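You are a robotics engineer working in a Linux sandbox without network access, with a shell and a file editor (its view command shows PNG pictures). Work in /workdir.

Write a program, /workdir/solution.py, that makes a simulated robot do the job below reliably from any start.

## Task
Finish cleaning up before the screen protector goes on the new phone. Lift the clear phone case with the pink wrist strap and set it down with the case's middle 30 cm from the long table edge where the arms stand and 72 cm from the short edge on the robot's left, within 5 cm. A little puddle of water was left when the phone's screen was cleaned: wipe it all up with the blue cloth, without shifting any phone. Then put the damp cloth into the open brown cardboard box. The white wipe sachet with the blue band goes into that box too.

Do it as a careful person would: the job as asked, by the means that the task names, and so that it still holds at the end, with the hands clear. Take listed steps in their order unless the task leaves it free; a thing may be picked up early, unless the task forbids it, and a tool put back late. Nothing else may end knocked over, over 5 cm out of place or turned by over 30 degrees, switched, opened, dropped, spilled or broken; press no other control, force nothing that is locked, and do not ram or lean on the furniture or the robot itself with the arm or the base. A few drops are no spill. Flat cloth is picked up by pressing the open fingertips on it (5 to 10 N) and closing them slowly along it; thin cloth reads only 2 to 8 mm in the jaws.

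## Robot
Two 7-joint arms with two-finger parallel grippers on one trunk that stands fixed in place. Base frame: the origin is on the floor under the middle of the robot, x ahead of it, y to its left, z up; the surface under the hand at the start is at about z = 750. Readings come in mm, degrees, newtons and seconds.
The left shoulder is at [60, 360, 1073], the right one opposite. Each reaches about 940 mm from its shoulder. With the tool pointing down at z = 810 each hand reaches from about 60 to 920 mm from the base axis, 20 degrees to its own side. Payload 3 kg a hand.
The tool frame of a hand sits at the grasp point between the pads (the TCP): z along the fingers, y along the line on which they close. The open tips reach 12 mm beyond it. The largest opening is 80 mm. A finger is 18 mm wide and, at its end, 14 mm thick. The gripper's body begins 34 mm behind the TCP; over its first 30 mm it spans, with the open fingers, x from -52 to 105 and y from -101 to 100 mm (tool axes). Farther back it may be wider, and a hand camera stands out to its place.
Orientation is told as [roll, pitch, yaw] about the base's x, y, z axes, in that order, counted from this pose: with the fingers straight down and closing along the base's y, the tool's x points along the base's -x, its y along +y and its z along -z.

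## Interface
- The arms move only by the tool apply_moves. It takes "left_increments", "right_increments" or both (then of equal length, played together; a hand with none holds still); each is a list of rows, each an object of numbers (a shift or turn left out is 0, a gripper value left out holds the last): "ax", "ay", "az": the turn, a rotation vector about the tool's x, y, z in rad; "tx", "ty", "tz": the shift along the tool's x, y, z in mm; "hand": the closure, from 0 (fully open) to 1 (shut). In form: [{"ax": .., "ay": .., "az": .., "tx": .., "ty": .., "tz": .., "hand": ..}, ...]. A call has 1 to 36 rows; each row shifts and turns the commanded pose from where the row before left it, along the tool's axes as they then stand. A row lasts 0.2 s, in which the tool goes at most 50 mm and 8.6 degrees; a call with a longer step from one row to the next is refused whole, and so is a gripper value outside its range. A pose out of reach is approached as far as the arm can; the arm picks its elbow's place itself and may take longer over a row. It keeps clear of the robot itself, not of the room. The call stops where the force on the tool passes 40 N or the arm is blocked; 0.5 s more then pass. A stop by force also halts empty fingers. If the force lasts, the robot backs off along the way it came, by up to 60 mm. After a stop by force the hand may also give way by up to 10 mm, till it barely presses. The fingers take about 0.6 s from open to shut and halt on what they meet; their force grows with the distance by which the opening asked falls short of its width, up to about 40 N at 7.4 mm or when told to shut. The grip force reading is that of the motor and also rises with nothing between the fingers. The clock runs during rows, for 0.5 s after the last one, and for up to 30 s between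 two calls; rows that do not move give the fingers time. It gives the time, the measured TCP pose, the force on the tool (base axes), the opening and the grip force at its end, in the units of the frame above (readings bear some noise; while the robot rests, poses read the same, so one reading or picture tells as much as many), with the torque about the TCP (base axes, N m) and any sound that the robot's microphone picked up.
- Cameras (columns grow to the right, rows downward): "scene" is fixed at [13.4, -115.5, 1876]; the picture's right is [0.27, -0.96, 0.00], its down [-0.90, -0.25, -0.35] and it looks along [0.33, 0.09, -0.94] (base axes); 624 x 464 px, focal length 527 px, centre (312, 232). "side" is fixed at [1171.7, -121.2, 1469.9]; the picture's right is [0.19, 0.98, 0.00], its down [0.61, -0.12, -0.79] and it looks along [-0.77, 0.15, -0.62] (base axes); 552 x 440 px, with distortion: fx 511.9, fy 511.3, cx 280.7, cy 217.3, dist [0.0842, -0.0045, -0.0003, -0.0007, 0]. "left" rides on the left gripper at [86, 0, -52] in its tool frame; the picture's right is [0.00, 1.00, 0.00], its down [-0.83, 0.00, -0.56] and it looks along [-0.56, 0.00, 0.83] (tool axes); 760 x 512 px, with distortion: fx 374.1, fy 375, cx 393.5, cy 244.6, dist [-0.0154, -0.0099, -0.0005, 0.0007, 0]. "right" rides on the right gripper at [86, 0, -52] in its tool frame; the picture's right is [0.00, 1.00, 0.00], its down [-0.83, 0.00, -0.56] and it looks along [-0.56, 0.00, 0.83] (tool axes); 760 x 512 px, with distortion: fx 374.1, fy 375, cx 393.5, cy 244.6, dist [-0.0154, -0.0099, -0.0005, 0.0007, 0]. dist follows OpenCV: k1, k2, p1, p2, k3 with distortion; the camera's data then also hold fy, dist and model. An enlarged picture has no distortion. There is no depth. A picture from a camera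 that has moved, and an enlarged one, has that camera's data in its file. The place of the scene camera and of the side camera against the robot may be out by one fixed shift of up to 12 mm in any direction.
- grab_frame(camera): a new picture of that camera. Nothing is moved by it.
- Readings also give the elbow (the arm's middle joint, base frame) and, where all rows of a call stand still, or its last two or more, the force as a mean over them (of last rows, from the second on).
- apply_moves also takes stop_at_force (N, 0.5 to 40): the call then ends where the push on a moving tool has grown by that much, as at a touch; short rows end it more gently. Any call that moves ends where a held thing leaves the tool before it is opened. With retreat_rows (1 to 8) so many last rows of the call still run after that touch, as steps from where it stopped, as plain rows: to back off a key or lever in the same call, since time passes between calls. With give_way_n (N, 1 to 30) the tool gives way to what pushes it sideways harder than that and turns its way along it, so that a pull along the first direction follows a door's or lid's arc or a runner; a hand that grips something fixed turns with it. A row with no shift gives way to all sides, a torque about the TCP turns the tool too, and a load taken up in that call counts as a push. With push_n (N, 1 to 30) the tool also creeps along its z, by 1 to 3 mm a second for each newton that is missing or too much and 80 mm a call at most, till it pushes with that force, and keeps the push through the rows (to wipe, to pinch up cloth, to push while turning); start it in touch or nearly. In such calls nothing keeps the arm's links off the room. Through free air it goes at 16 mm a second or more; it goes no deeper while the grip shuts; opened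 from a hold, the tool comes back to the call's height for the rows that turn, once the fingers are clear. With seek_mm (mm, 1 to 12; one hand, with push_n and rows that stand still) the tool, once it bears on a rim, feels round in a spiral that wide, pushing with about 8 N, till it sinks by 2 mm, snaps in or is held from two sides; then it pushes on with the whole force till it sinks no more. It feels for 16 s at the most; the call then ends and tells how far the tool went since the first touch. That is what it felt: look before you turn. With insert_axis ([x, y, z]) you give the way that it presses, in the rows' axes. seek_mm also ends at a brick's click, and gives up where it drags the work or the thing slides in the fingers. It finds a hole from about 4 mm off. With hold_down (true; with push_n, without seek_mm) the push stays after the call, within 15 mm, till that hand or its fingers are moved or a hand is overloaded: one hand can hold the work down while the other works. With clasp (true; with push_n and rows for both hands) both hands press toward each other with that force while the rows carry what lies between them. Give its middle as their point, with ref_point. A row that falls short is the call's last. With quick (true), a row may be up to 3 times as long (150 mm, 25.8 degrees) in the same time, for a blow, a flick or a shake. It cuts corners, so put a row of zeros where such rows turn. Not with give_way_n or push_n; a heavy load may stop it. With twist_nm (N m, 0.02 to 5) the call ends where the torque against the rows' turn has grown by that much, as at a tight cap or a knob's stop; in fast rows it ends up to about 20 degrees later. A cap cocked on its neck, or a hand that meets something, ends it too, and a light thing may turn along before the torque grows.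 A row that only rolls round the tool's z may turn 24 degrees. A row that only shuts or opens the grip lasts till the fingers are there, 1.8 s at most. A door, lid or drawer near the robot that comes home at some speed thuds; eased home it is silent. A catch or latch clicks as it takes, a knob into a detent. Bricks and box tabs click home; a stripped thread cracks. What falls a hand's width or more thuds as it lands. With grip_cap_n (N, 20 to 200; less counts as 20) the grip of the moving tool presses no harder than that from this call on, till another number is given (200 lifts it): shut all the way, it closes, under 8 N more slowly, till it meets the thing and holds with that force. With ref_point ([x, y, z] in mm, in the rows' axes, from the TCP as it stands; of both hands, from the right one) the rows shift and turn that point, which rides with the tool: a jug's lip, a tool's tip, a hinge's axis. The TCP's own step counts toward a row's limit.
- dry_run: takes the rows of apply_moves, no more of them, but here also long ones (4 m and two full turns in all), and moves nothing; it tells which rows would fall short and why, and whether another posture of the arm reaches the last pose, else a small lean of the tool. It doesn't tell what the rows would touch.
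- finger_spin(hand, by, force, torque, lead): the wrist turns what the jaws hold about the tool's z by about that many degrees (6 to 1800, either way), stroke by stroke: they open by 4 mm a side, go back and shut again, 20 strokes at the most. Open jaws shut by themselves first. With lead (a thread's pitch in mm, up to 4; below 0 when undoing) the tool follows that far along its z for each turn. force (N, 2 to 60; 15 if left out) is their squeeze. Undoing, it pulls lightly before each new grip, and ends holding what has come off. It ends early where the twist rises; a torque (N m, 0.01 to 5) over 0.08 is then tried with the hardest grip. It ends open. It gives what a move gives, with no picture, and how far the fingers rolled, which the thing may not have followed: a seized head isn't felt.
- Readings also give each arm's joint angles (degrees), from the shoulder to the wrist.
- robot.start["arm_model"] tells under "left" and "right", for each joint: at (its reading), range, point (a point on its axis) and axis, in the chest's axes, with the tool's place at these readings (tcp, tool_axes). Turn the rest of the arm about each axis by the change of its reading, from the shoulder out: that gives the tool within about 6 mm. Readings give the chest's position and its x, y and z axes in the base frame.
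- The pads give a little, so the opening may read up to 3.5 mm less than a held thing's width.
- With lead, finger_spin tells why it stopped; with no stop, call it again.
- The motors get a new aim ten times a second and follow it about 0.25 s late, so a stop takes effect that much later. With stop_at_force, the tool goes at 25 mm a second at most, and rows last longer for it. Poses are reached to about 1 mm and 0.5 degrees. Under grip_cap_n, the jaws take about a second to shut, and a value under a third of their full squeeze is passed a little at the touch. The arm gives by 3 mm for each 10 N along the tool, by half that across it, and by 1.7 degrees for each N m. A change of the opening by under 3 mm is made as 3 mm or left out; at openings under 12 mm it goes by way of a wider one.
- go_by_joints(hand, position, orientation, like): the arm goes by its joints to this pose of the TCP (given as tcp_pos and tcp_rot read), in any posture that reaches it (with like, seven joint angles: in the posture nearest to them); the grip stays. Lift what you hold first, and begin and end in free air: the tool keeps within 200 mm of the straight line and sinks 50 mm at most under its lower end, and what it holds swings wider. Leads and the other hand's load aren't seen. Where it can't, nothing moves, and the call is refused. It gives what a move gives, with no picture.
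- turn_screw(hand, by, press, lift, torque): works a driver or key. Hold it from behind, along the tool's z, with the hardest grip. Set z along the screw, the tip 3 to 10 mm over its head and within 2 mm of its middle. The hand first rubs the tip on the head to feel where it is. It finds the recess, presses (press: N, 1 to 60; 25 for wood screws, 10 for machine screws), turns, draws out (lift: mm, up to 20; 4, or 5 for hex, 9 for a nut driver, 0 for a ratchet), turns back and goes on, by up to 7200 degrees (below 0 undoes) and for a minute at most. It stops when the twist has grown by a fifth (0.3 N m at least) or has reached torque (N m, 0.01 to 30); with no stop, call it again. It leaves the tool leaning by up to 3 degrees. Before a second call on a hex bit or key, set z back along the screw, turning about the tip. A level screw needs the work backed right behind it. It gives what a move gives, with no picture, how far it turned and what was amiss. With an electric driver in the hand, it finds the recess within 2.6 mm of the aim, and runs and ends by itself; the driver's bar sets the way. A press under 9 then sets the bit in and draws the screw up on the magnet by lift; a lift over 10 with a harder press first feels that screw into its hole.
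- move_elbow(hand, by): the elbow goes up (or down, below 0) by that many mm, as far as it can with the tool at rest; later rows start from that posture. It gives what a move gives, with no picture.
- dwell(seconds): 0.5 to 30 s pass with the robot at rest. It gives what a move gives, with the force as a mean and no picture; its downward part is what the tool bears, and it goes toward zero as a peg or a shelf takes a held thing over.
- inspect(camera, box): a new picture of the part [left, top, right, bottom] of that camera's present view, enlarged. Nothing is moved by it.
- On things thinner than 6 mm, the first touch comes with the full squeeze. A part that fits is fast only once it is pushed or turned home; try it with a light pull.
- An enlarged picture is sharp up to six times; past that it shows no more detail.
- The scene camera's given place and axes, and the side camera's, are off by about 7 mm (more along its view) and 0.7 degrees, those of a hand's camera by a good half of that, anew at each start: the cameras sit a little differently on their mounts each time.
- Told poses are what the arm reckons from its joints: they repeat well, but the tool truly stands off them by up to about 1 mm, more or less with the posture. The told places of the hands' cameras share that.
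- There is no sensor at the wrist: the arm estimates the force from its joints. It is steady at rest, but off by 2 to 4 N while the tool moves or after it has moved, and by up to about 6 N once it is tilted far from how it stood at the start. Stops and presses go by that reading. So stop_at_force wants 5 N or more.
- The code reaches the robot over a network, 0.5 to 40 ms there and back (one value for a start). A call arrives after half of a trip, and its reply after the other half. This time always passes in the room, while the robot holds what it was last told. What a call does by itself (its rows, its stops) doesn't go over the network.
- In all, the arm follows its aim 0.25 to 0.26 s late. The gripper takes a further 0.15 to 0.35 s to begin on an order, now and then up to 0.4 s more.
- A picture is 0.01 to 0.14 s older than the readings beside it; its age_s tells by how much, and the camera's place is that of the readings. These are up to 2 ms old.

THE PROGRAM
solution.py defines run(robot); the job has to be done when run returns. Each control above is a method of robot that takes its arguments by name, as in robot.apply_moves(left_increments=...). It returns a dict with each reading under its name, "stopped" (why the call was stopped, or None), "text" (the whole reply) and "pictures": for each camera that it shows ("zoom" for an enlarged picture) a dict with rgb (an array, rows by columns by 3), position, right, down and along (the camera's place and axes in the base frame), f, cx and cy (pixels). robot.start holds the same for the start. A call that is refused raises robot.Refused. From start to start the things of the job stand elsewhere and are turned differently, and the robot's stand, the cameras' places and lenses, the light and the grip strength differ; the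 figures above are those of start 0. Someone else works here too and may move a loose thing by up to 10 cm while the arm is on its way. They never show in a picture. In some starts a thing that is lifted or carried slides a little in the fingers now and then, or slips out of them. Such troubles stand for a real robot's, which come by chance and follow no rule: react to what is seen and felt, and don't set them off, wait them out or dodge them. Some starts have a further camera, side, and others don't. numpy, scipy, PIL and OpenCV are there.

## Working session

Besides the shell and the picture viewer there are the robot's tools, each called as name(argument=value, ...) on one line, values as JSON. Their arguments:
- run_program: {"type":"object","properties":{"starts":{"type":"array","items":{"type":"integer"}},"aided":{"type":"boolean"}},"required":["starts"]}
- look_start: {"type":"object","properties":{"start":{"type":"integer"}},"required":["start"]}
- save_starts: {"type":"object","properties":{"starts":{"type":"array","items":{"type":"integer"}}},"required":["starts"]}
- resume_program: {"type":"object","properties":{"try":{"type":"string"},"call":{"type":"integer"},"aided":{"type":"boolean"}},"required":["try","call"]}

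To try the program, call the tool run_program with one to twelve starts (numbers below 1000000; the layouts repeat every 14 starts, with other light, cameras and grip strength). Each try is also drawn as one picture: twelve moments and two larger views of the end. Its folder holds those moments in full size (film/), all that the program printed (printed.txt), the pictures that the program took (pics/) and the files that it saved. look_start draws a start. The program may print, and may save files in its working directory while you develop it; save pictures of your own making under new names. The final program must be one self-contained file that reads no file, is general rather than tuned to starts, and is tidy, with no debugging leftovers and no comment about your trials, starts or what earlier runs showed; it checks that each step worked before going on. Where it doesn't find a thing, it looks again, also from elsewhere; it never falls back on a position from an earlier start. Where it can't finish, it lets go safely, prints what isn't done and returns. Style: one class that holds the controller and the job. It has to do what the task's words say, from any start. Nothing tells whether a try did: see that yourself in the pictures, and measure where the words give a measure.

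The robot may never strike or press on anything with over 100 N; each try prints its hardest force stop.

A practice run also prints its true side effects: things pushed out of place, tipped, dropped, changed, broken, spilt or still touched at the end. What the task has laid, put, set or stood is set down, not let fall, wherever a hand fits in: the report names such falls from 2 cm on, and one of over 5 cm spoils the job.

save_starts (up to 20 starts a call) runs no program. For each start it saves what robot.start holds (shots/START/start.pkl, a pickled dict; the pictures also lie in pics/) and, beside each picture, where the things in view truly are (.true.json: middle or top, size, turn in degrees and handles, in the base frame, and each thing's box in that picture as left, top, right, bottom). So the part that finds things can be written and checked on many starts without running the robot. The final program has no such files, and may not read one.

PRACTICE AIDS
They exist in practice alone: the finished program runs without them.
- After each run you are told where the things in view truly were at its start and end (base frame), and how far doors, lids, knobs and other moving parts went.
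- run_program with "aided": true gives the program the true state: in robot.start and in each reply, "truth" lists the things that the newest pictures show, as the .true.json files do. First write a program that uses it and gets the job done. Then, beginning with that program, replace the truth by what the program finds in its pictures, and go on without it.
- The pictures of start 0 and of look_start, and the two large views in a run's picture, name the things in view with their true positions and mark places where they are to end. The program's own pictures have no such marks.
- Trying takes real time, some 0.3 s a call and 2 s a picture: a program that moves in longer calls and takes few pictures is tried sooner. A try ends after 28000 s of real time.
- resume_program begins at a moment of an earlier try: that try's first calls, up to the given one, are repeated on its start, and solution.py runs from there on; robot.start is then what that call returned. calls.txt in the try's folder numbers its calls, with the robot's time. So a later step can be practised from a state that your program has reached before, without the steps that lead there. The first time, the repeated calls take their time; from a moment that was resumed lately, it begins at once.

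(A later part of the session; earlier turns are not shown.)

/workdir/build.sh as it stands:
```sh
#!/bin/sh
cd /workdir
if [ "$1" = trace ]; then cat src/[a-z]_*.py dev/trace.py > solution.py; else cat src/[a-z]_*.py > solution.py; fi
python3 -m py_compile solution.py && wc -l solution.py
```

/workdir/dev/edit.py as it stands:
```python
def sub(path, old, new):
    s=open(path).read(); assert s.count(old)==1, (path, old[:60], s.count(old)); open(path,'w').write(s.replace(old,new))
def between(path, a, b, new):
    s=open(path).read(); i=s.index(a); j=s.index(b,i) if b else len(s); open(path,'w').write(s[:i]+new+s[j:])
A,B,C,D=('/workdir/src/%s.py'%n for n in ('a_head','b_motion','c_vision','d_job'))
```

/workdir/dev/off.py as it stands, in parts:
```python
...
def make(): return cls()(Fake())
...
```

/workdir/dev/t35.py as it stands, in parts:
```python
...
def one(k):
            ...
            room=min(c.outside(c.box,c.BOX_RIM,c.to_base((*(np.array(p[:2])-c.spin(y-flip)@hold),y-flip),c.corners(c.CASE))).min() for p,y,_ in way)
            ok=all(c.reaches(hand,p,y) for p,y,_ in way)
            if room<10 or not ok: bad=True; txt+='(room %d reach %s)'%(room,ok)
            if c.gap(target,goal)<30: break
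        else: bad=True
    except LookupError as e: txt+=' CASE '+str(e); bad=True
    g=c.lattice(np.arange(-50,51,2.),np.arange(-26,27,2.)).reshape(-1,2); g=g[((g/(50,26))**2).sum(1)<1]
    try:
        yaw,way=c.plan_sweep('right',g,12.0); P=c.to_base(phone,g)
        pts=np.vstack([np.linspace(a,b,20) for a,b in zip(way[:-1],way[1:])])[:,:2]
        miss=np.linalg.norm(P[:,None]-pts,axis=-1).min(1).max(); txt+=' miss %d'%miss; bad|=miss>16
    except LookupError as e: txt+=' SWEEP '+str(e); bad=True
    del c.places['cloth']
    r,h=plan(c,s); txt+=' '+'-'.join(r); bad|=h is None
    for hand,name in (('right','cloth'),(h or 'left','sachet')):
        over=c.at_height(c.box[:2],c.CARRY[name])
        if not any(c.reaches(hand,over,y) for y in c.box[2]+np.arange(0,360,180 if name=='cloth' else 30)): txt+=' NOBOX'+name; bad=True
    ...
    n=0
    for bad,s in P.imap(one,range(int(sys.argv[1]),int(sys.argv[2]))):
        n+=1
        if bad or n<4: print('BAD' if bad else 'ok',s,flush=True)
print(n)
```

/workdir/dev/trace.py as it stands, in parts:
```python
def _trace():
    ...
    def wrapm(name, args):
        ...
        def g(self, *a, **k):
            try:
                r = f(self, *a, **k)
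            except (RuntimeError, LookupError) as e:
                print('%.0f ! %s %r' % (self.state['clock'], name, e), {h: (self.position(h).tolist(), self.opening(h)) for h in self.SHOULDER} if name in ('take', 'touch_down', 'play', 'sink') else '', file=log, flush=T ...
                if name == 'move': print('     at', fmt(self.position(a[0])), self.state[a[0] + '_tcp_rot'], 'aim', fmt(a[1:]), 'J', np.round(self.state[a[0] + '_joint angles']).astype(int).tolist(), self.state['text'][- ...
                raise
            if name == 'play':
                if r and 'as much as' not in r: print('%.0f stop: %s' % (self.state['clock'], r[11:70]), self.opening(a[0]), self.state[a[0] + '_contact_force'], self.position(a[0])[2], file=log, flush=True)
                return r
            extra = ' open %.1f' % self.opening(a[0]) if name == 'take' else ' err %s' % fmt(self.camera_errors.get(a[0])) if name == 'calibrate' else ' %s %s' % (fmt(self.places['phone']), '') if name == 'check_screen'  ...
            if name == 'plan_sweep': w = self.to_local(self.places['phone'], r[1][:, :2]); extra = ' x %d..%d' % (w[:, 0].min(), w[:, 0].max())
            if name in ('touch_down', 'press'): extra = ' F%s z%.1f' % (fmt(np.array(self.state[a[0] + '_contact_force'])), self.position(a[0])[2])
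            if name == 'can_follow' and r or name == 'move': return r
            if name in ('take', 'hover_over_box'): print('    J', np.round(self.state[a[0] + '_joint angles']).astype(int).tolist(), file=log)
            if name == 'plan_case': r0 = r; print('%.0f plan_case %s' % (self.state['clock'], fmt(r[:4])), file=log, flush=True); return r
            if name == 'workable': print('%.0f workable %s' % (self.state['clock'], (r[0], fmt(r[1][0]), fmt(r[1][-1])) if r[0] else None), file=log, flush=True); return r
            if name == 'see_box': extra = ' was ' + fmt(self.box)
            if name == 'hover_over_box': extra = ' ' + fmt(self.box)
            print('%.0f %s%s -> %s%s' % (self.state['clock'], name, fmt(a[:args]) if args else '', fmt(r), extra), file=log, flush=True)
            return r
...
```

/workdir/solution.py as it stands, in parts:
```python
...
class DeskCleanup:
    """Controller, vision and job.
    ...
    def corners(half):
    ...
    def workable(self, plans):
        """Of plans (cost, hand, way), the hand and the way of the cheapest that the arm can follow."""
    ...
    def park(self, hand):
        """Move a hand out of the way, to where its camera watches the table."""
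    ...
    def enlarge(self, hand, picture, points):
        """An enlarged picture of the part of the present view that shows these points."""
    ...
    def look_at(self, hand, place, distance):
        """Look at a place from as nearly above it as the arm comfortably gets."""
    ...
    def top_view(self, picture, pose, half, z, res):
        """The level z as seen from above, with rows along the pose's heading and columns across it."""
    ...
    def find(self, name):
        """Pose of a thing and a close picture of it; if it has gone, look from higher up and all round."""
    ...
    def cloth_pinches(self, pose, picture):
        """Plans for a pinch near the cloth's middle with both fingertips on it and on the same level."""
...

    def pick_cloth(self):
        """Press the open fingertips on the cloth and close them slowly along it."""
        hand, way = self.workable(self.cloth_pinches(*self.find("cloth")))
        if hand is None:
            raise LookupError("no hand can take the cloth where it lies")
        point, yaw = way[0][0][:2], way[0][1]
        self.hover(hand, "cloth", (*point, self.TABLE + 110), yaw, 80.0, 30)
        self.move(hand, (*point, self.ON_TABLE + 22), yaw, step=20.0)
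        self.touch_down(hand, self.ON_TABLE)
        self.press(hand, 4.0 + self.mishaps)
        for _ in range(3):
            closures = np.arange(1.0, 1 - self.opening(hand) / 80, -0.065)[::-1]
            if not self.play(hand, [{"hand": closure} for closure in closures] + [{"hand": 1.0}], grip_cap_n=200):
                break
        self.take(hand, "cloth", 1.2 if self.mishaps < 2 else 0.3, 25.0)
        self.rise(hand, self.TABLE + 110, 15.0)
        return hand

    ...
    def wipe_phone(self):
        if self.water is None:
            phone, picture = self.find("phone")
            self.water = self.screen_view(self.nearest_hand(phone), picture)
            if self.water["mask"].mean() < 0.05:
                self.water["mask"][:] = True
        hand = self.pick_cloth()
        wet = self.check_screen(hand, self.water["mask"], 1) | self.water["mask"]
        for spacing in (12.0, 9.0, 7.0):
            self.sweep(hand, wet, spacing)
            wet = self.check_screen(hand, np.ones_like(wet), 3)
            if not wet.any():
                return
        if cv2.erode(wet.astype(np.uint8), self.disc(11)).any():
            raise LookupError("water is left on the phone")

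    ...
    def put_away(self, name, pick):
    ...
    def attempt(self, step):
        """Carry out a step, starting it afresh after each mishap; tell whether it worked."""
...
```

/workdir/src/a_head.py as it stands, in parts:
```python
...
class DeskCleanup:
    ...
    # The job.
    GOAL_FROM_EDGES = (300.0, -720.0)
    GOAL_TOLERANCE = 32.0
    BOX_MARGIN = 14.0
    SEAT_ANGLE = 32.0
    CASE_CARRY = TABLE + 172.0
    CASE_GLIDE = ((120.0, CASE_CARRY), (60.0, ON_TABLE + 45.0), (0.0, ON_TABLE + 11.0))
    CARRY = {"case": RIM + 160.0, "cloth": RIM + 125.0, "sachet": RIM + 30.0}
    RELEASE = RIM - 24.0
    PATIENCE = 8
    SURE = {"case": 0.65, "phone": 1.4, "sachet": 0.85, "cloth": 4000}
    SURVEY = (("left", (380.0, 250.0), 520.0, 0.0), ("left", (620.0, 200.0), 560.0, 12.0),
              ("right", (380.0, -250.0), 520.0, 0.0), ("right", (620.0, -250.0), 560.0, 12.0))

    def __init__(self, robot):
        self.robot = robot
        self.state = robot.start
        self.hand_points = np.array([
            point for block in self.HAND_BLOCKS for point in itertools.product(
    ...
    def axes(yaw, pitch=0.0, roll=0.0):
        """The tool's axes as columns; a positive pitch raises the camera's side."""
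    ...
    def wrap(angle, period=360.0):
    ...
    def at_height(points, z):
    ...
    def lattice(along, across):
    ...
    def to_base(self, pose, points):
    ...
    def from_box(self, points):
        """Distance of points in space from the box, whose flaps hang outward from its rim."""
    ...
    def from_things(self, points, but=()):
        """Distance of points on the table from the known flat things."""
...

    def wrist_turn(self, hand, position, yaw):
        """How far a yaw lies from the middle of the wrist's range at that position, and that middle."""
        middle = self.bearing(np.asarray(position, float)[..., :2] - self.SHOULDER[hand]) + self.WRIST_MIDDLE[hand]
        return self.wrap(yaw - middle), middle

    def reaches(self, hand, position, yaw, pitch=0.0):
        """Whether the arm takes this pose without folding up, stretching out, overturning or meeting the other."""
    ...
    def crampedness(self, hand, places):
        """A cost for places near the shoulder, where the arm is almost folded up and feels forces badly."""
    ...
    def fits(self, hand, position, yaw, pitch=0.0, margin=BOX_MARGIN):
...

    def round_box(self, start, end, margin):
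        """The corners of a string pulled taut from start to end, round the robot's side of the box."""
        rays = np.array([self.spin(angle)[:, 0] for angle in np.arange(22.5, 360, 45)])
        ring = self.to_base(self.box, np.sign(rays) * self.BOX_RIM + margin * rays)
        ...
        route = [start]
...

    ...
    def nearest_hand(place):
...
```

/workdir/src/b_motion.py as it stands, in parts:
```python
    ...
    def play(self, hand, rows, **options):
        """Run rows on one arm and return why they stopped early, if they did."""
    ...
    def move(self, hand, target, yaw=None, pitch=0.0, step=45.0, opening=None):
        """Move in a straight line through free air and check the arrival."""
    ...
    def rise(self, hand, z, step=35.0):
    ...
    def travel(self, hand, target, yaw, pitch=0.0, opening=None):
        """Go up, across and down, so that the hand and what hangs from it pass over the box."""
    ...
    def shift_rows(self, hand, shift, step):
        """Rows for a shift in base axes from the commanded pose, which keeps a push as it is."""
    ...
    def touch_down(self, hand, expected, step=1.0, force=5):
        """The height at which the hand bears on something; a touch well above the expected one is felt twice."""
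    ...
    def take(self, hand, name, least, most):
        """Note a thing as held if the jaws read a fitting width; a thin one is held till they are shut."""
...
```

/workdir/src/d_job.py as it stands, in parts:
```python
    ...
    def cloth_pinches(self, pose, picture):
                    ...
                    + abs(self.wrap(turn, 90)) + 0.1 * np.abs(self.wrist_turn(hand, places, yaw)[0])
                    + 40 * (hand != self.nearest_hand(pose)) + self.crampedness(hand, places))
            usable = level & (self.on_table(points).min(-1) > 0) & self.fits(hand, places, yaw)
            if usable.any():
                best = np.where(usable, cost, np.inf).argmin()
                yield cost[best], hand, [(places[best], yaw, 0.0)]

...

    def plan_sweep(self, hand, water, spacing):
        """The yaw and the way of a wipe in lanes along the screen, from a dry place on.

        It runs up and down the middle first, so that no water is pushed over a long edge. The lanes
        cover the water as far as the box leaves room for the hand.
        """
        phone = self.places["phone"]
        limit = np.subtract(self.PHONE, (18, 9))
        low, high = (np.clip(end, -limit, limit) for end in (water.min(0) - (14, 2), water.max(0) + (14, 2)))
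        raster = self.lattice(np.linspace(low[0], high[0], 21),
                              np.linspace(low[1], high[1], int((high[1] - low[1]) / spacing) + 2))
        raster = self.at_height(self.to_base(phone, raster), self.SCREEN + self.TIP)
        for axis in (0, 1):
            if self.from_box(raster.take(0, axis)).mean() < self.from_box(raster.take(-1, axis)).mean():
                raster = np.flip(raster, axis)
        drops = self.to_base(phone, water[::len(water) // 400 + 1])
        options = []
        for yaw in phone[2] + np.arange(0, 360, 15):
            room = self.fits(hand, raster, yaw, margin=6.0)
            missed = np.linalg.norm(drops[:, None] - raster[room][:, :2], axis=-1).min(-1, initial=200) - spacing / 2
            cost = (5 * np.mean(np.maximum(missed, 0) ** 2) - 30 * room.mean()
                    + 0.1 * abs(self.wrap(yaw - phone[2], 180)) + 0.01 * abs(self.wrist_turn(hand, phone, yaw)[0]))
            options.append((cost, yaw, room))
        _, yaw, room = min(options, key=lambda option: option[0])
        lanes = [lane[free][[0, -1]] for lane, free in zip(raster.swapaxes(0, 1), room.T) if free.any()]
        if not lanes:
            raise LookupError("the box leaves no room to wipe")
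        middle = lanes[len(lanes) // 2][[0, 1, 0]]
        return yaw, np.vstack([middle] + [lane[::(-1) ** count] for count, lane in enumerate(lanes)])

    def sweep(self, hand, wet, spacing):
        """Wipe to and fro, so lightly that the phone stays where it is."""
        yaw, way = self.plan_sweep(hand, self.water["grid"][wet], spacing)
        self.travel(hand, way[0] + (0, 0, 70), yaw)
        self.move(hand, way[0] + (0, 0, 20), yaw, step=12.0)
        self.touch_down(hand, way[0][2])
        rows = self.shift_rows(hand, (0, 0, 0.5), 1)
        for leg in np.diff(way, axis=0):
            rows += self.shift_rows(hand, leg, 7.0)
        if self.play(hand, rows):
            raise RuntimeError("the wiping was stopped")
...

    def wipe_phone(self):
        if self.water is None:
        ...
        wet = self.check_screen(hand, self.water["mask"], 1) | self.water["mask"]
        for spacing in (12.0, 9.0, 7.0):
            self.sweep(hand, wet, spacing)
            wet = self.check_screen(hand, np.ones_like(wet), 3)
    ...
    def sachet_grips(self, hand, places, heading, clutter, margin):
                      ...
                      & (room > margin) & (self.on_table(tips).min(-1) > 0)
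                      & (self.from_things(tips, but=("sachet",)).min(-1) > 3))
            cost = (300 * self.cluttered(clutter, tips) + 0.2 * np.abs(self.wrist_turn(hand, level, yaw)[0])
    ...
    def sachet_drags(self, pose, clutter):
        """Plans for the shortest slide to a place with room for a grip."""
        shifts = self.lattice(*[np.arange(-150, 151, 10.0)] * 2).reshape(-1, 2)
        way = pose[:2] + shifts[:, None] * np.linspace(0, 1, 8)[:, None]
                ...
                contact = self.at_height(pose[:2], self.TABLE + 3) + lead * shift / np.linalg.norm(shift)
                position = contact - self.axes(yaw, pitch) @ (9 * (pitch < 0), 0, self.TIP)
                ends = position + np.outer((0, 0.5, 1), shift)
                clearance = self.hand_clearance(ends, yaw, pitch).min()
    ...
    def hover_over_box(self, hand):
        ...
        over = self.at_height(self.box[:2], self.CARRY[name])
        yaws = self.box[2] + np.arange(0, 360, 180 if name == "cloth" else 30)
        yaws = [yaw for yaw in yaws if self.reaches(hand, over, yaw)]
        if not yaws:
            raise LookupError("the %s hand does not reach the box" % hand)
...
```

```bash
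cd /workdir && python3 - <<'E'
exec(open('dev/edit.py').read())
sub(A,'''    def wrist_turn(self''','''    def fingers_on(self, contact, yaw, pitch):
        """The TCP position at which the lowest edge of the fingertips rests on a point."""
        return contact - self.axes(yaw, pitch) @ (9 * (pitch < 0), 0, self.TIP)

    def wrist_turn(self''')
sub(A,'''    def round_box(self''','''    def box_yaws(self, hand, name):
        """The yaws at which a hand can hold that thing over the box; the cloth has to hang lengthwise."""
        over = self.at_height(self.box[:2], self.CARRY[name])
        yaws = self.box[2] + np.arange(0, 360, 180 if name == "cloth" else 30)
        return [yaw for yaw in yaws if self.reaches(hand, over, yaw)]

    def round_box(self''')
sub(A,'''    RELEASE = RIM - 24.0
''','''    RELEASE = RIM - 24.0
    SWEEPS = ((12.0, 0.4), (9.0, 1.2), (7.0, 1.8), (7.0, 1.8))
''')
sub(D,'''        yaws = self.box[2] + np.arange(0, 360, 180 if name == "cloth" else 30)
        yaws = [yaw for yaw in yaws if self.reaches(hand, over, yaw)]
''','''        yaws = self.box_yaws(hand, name)
''')
sub(D,'''            if usable.any():
                best = np.where''','''            if usable.any() and self.box_yaws(hand, "cloth"):
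                best = np.where''')
sub(D,'''                      & (self.from_things(tips, but=("sachet",)).min(-1) > 3))''','''                      & (self.from_things(tips, but=("sachet",)).min(-1) > 3) & bool(self.box_yaws(hand, "sachet")))''')
sub(D,'''                position = contact - self.axes(yaw, pitch) @ (9 * (pitch < 0), 0, self.TIP)
''','''                position = self.fingers_on(contact, yaw, pitch)
''')
between(D,'    def plan_sweep(','    def wipe_phone','''    def plan_sweep(self, hand, water, spacing):
        """The yaw, the pitch and the way of a wipe in lanes along the screen, from a dry place on.

        It runs up and down the middle first, so that no water is pushed over a long edge. Where the
        box stands close, the hand leans away from it, and the lanes go as far as there is room.
        """
        phone = self.places["phone"]
        limit = np.subtract(self.PHONE, (18, 9))
        low, high = (np.clip(end, -limit, limit) for end in (water.min(0) - (14, 2), water.max(0) + (14, 2)))
        raster = self.lattice(np.linspace(low[0], high[0], 21),
                              np.linspace(low[1], high[1], int((high[1] - low[1]) / spacing) + 2))
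        raster = self.at_height(self.to_base(phone, raster), self.SCREEN)
        for axis in (0, 1):
            if self.from_box(raster.take(0, axis)).mean() < self.from_box(raster.take(-1, axis)).mean():
                raster = np.flip(raster, axis)
        drops = self.to_base(phone, water[::len(water) // 400 + 1])
        options = []
        for yaw, pitch in itertools.product(phone[2] + np.arange(0, 360, 15), (0.0, -11.0, -22.0)):
            room = self.fits(hand, self.fingers_on(raster, yaw, pitch), yaw, pitch, 6.0)
            missed = np.linalg.norm(drops[:, None] - raster[room][:, :2], axis=-1).min(-1, initial=200) - spacing / 2
            cost = (5 * np.mean(np.maximum(missed, 0) ** 2) - 30 * room.mean() - pitch
                    + 0.1 * abs(self.wrap(yaw - phone[2], 180)) + 0.01 * abs(self.wrist_turn(hand, phone, yaw)[0]))
            options.append((cost, yaw, pitch, room))
        _, yaw, pitch, room = min(options, key=lambda option: option[0])
        lanes = [lane[free][[0, -1]] for lane, free in zip(raster.swapaxes(0, 1), room.T) if free.any()]
        if not lanes:
            raise LookupError("the box leaves no room to wipe")
        middle = lanes[len(lanes) // 2][[0, 1, 0]]
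        way = np.vstack([middle] + [lane[::(-1) ** count] for count, lane in enumerate(lanes)])
        return yaw, pitch, self.fingers_on(way, yaw, pitch)

    def sweep(self, hand, wet, spacing, depth):
        """Wipe to and fro, that much deeper than the first touch: so lightly that the phone stays where it is."""
        yaw, pitch, way = self.plan_sweep(hand, self.water["grid"][wet], spacing)
        self.travel(hand, way[0] + (0, 0, 70), yaw, pitch)
        self.move(hand, way[0] + (0, 0, 20), yaw, pitch, step=12.0)
        self.touch_down(hand, way[0][2])
        rows = self.shift_rows(hand, (0, 0, -depth), 1)
        for leg in np.diff(way, axis=0):
            rows += self.shift_rows(hand, leg, 7.0)
        if self.play(hand, rows):
            raise RuntimeError("the wiping was stopped")
        self.rise(hand, self.TABLE + 110, 15.0)

''')
sub(D,'''        for spacing in (12.0, 9.0, 7.0):
            self.sweep(hand, wet, spacing)''','''        for spacing, depth in self.SWEEPS:
            self.sweep(hand, wet, spacing, depth)''')
sub(D,'np.arange(-150, 151, 10.0)','np.arange(-204, 205, 12.0)')
sub('dev/trace.py',"r[1][:, :2]","r[2][:, :2]")
sub('dev/t35.py',"yaw,way=c.plan_sweep('right',g,12.0);","yaw,pitch,way=c.plan_sweep('right',g,12.0); way=way+c.axes(yaw,pitch)@(9*(pitch<0),0,12); txt+=' pitch %d'%pitch;")
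sub('dev/t35.py',"range(int(sys.argv[1]),int(sys.argv[2]))","eval(sys.argv[1])")
sub('dev/t35.py',"bad or n<4","bad or len(sys.argv)>2")
E
awk 'length>120' src/*.py; time timeout 560 python3 dev/t35.py "[6,8,12,14,17,21,24,25,29,31,33,57,60,75,79,83,86]" all
```

```text
ok 6 T[200,400] B[308,-486,105] S[185,-686,19]: case-l 7 pitch -22 miss 11 dr-pl
ok 8 T[250,350] B[421,-492,101] S[117,-547,134]: case-l 51 case-r 0 pitch 0 miss 6 pr
ok 12 T[250,350] B[414,-507,-5] S[79,-445,41]: case-l 42 case-r 0 pitch 0 miss 6 pr
BAD 14 T[200,450] B[311,-446,4] S[154,-405,258]: case-l 0 pitch -22 miss 31 dl-pl
ok 17 T[250,450] B[316,-479,3] S[167,-703,359]: case-l 15 pitch -11 miss 11 pl
ok 21 T[200,450] B[354,-445,4] S[68,-320,123]: case-l 0 pitch -22 miss 9 pr
ok 24 T[200,350] B[319,-461,2] S[103,-574,63]: case-r 0 pitch -11 miss 11 pl
ok 25 T[250,350] B[248,-504,75] S[70,-304,283]: case-l 291 case-r 0 pitch -22 miss 11 pr
BAD 29 T[250,350] B[252,-483,-4] S[31,-635,284]: case-l 166 case-r 0 pitch -22 miss 24 dl-pl
BAD 31 T[250,450] B[260,-449,5] S[34,-717,64]: case-l 7 pitch -22 miss 39 pl
BAD 33 T[250,400] B[283,-468,-14] S[52,-589,6]: case-l 7 pitch -22 miss 19 pl
ok 57 T[200,450] B[275,-478,7] S[93,-592,68]: case-l 0 pitch -22 miss 13 dr-pl
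ok 60 T[200,350] B[253,-523,101] S[117,-599,244]: case-r 0 pitch 0 miss 5 dr-pr
ok 75 T[250,350] B[400,-528,100] S[30,-679,355]: case-l 81 case-r 9 pitch 0 miss 6 dr-pr
ok 79 T[200,450] B[270,-473,-4] S[49,-467,184]: case-l 0 pitch -22 miss 13 dr-pr
BAD 83 T[250,350] B[256,-455,-5] S[32,-625,167]: case-l 166 case-r 0 pitch -22 miss 49 pl
BAD 86 T[250,400] B[279,-456,-4] S[120,-589,53]: case-l 7 pitch -22 miss 29 dr-pl
17
real	0m48.305s
user	1m27.695s
sys	0m4.321s
```

```bash
cd /workdir && cat > dev/t36.py <<'E'
import sys,re; sys.path.insert(0,'dev')
from off import *
B=[((200,450),(311,-446,4)),((250,350),(252,-483,-4)),((250,450),(260,-449,5)),((250,400),(283,-468,-14)),((250,350),(256,-455,-5)),((250,400),(279,-456,-4)),((200,400),(308,-486,105)),((200,450),(354,-445,4)),
((250,400),(263,-501,-5)),((200,350),(342,-470,3)),((200,350),(373,-470,90)),((250,350),(345,-482,92)),((200,450),(361,-474,-12)),((250,450),(411,-429,87))]
for t,b in B:
    c=make(); t=np.array(t); c.table=np.array([*t,0.]); c.box=np.array(b)+(*t,0.); phone=np.array([t[0]+200,t[1]-300,0.]); c.places={'phone':phone}
    g=c.lattice(np.arange(-50,51,2.),np.arange(-26,27,2.)).reshape(-1,2); g=g[((g/(50,26))**2).sum(1)<1]; P=c.to_base(phone,g)
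    s=str((t.tolist(),b))
    for h in ('right','left'):
        try:
            yaw,pitch,way=c.plan_sweep(h,g,12.0); way=way+c.axes(yaw,pitch)@(9*(pitch<0),0,12)
            pts=np.vstack([np.linspace(a,b,20) for a,b in zip(way[:-1],way[1:])])[:,:2]
            m=np.linalg.norm(P[:,None]-pts,axis=-1).min(1); s+=' | %s yaw %d pitch %d miss %d'%(h,c.wrap(yaw),pitch,m.max())
        except LookupError: s+=' | none'
    print(s)
E
python3 dev/t36.py
```

```text
([200, 450], (311, -446, 4)) | right yaw -30 pitch -22 miss 31 | left yaw -90 pitch -22 miss 9
([250, 350], (252, -483, -4)) | right yaw -45 pitch -22 miss 24 | left yaw -105 pitch 0 miss 6
([250, 450], (260, -449, 5)) | right yaw -45 pitch -22 miss 37 | left yaw -90 pitch -22 miss 11
([250, 400], (283, -468, -14)) | right yaw -45 pitch -22 miss 25 | left yaw -105 pitch -22 miss 9
([250, 350], (256, -455, -5)) | right yaw -45 pitch -22 miss 49 | left yaw -90 pitch -22 miss 19
([250, 400], (279, -456, -4)) | right yaw -45 pitch -22 miss 29 | left yaw -90 pitch -22 miss 6
([200, 400], (308, -486, 105)) | right yaw -30 pitch -22 miss 11 | left yaw -45 pitch 0 miss 6
([200, 450], (354, -445, 4)) | right yaw -30 pitch -22 miss 9 | left yaw -45 pitch -22 miss 5
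([250, 400], (263, -501, -5)) | right yaw -45 pitch 0 miss 9 | left yaw -120 pitch 0 miss 6
([200, 350], (342, -470, 3)) | right yaw -30 pitch 0 miss 9 | left yaw -45 pitch 0 miss 6
([200, 350], (373, -470, 90)) | right yaw -180 pitch 0 miss 5 | left yaw -180 pitch 0 miss 5
([250, 350], (345, -482, 92)) | right yaw -30 pitch 0 miss 6 | left yaw -30 pitch 0 miss 6
([200, 450], (361, -474, -12)) | right yaw -30 pitch 0 miss 6 | left yaw -30 pitch 0 miss 6
([250, 450], (411, -429, 87)) | right yaw 0 pitch 0 miss 6 | left yaw 0 pitch 0 miss 6
```

```bash
cd /workdir && python3 - <<'E'
exec(open('dev/edit.py').read())
sub(D,'"""The yaw, the pitch and the way of a wipe in lanes along the screen, from a dry place on.','"""The cost, the yaw, the pitch and the way of a wipe in lanes along the screen, from a dry place on.')
sub(D,'        _, yaw, pitch, room = min(options','        cost, yaw, pitch, room = min(options')
sub(D,'''        if not lanes:
            raise LookupError("the box leaves no room to wipe")
''','''        if not lanes:
            return cost, yaw, pitch, None
''')
sub(D,'        return yaw, pitch, self.fingers_on(way, yaw, pitch)','        return cost, yaw, pitch, self.fingers_on(way, yaw, pitch)')
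sub(D,'''        yaw, pitch, way = self.plan_sweep(hand, self.water["grid"][wet], spacing)
''','''        _, yaw, pitch, way = self.plan_sweep(hand, wet, spacing)
        if way is None:
            raise LookupError("the box leaves no room to wipe")
''')
sub(D,'def plan_sweep(self, hand, water, spacing):','def plan_sweep(self, hand, wet, spacing):')
sub(D,'''        phone = self.places["phone"]
        limit = np.subtract''','''        phone, water = self.places["phone"], self.water["grid"][wet]
        limit = np.subtract''')
sub(D,'''        hand = self.pick_cloth()
''','''        hand = self.pick_cloth(**{hand: 12 * self.plan_sweep(hand, self.water["mask"], self.SWEEPS[0][0])[0]
                                  for hand in self.SHOULDER})
''')
sub(D,'''    def pick_cloth(self):
        """Press the open fingertips on the cloth and close them slowly along it."""
        hand, way = self.workable(self.cloth_pinches(*self.find("cloth")))
''','''    def pick_cloth(self, **extra_costs):
        """Press the open fingertips on the cloth and close them slowly along it; either hand may bear an extra cost."""
        plans = self.cloth_pinches(*self.find("cloth"))
        hand, way = self.workable((cost + extra_costs.get(hand, 0), hand, way) for cost, hand, way in plans)
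''')
sub('dev/trace.py',"r[2][:, :2]","r[3][:, :2]")
sub('dev/t35.py',"yaw,pitch,way=c.plan_sweep('right',g,12.0);","c.water={'grid':g}; _,yaw,pitch,way=min((c.plan_sweep(h,slice(None),12.0) for h in c.SHOULDER),key=lambda p:p[0]);")
E
awk 'length>120' src/*.py
cat > dev/e18.py <<'E'


def run(robot):
    c = DeskCleanup(robot)
    c.table = np.array([250, 400, 0.]); c.box = np.array([513, -101, -5.])
    c.places = {'phone': np.array([450, 100, 0.]), 'cloth': np.array([394, 268, 3.]), 'sachet': np.array([277, 91, 170.]), 'case': np.array([527, -314, -150.])}
    ps = DeskCleanup.plan_sweep
    def fake(self, *a):
        real = self.box; self.box = np.array([529, -56, -4.]); r = ps(self, *a); self.box = real; return r
    DeskCleanup.plan_sweep = fake
    c.attempt(c.wipe_phone)
    c.attempt(lambda: c.put_away('cloth', c.pick_cloth))
    ph = c.places['phone']; p = c.look_at('left', ph, 290.0)
    p = c.enlarge('left', p, c.at_height(c.to_base(ph, c.corners(np.add(c.PHONE, 28))), c.SCREEN)); c.park('left')
    g = lambda v: np.clip(255 * (v['rgb'] / 255) ** 0.7, 0, 255).astype(np.uint8)[:, :, ::-1]
    cv2.imwrite('final.png', g(c.top_view(p, ph, (100, 66), c.SCREEN, 0.7)))
E
cat src/[a-z]_*.py dev/trace.py dev/e18.py > solution.py
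```

```text
(no output)
```

resume_program(try="040_start402", call=43)

```text
start 402: the program ran to its end; ended at 228 s after 62 calls; force stops 0; side effects: none; picture: runs/044_start402/film.png
truly, at the start (base frame, mm): clear phone case middle [622.0, 284.0, 758.0], turned -133.0 degrees; clear middle patch top [550.0, -320.0, 750.0], turned -90.0 degrees; wet wipe sachet middle [277.0, 91.0, 751.0], turned 80.0 degrees; open cardboard box middle [513.0, -101.0, 815.0], turned 175.0 degrees; microfibre cloth middle [394.0, 268.0, 751.0], its own corners [[312.0, 339.0, 751.0], [324.0, 191.0, 751.0], [471.0, 199.0, 751.0], [459.0, 346.0, 751.0]], 100% lying open; paper sleeve middle [584.0, 319.0, 752.0]; screen protector middle [586.0, 304.0, 751.0], turned -170.0 degrees; backing film middle [590.0, 305.0, 751.0], turned -170.0 degrees; new phone volume up key middle [498.0, 62.0, 756.0], slid to -0.0 (shut 0.0, open 1.0); new phone volume down key middle [483.0, 62.0, 756.0], slid to -0.0 (shut 0.0, open 1.0)
truly, at the end (base frame, mm): clear phone case middle [527.0, -314.0, 756.0], turned 120.0 degrees; clear middle patch top [550.0, -320.0, 750.0], turned -90.0 degrees; wet wipe sachet middle [277.0, 91.0, 751.0], turned 80.0 degrees; open cardboard box middle [513.0, -101.0, 815.0], turned 175.0 degrees; microfibre cloth middle [508.0, -91.0, 774.0], its own corners [[514.0, -102.0, 756.0], [452.0, -46.0, 758.0], [523.0, -128.0, 756.0], [547.0, -64.0, 757.0]], 26% lying open; clear wrapper middle [483.0, -633.0, 752.0]; star card middle [410.0, -563.0, 751.0], turned -90.0 degrees; square card middle [350.0, -658.0, 750.0], turned -80.0 degrees; circle card middle [450.0, -553.0, 750.0], turned -90.0 degrees; trapezium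 card middle [386.0, -541.0, 750.0], turned -85.0 degrees; triangle card middle [470.0, -531.0, 751.0], turned -54.0 degrees; card holder middle [512.0, -507.0, 752.0], turned -92.0 degrees; spare card holder middle [531.0, -741.0, 751.0], turned 97.0 degrees
truly, parts that move: new phone volume up key slides from 0 (shut) to 1 (open) mm: -0 at the start, -0 to -0 on the way, -0 at the end; new phone volume down key slides from 0 (shut) to 1 (open) mm: -0 at the start, -0 to -0 on the way, -0 at the end; strap collar turns from -95 (shut) to 95 (open) degrees: -0.8 at the start, -6.4 to 95 on the way, 0.1 at the end; strap ring turns from -55 (shut) to 105 (open) degrees: 40.9 at the start, 40.9 to 40.9 on the way, 40.9 at the end; new phone power key slides from 0 (shut) to 1 (open) mm: -0 at the start, -0 to -0 on the way, -0 at the end
```

```bash
cd /workdir && cut -c1-170 runs/044_start402/trace.txt; python3 -c "
import cv2,numpy as np
a=cv2.imread('runs/044_start402/screens.png'); b=cv2.imread('runs/044_start402/final.png'); h=max(a.shape[0],b.shape[0])
cv2.imwrite('view/m1.png',np.hstack([np.pad(i,((0,h-i.shape[0]),(0,4),(0,0))) for i in (a,b)]))"; ls runs/044_start402/film
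```

```text
111 calibrate(left) -> pic err [-0.5, 5.5]
111 find(phone) -> ([454.5, 101.5, -0.5],pic)
111 plan_sweep -> (20.5,269.5,-22.0,n=15) x -63..43
111 plan_sweep -> (134.9,314.5,-22.0,n=15) x -60..45
117 find(cloth) -> ([392.6, 268.9, 1.1],pic)
117 workable ('left', '([452.6, 248.9, 762.0],1.1,0.0)', '([452.6, 248.9, 762.0],1.1,0.0)')
121 hover(left,cloth) -> [415.6, 269.8, 1.0]
128 touch_down -> 763.9 F[1.1, 0.1, 1.8] z763.9
133 press -> None F[-0.5, 0.1, 7.0] z763.7
    J [-9, 22, 17, 150, -38, 11, 45]
140 take(left,cloth) -> None open 1.9
146 check_screen -> 2429mm2 [439.5, 92.5, -1.0] 
146 plan_sweep -> (91.3,269.0,-22.0,n=13) x -63..45
160 touch_down -> 776.1 F[0.3, 0.6, 0.7] z776.1
194 check_screen -> 0mm2 [440.5, 93.5, -1.0] 
199 see_box -> None was [513.0, -101.0, -5.0]
    J [14, 34, 36, 104, -25, 51, 56]
200 hover_over_box -> None [513.0, -101.0, -5.0]
208 cloth_clings -> False
217 see_box -> [509.0, -97.0, -4.5] was [513.0, -101.0, -5.0]
217 shows_in_box(cloth) -> True
00_0s.png
01_12s.png
02_39s.png
03_53s.png
04_67s.png
05_87s.png
06_100s.png
07_128s.png
08_149s.png
09_176s.png
10_207s.png
11_228s.png
```

View /workdir/view/m1.png

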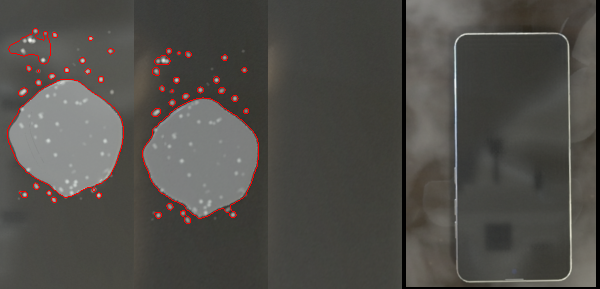

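```bash
cd /workdir && python3 - <<'E'
exec(open('dev/edit.py').read())
sub(D,'''+ 40 * (hand != self.nearest_hand(pose)) + self.crampedness(hand, places))''','''+ 40 * (hand != self.nearest_hand(pose)) + self.crampedness(hand, pose))''')
E
./build.sh trace
```

```text
1505 solution.py
```

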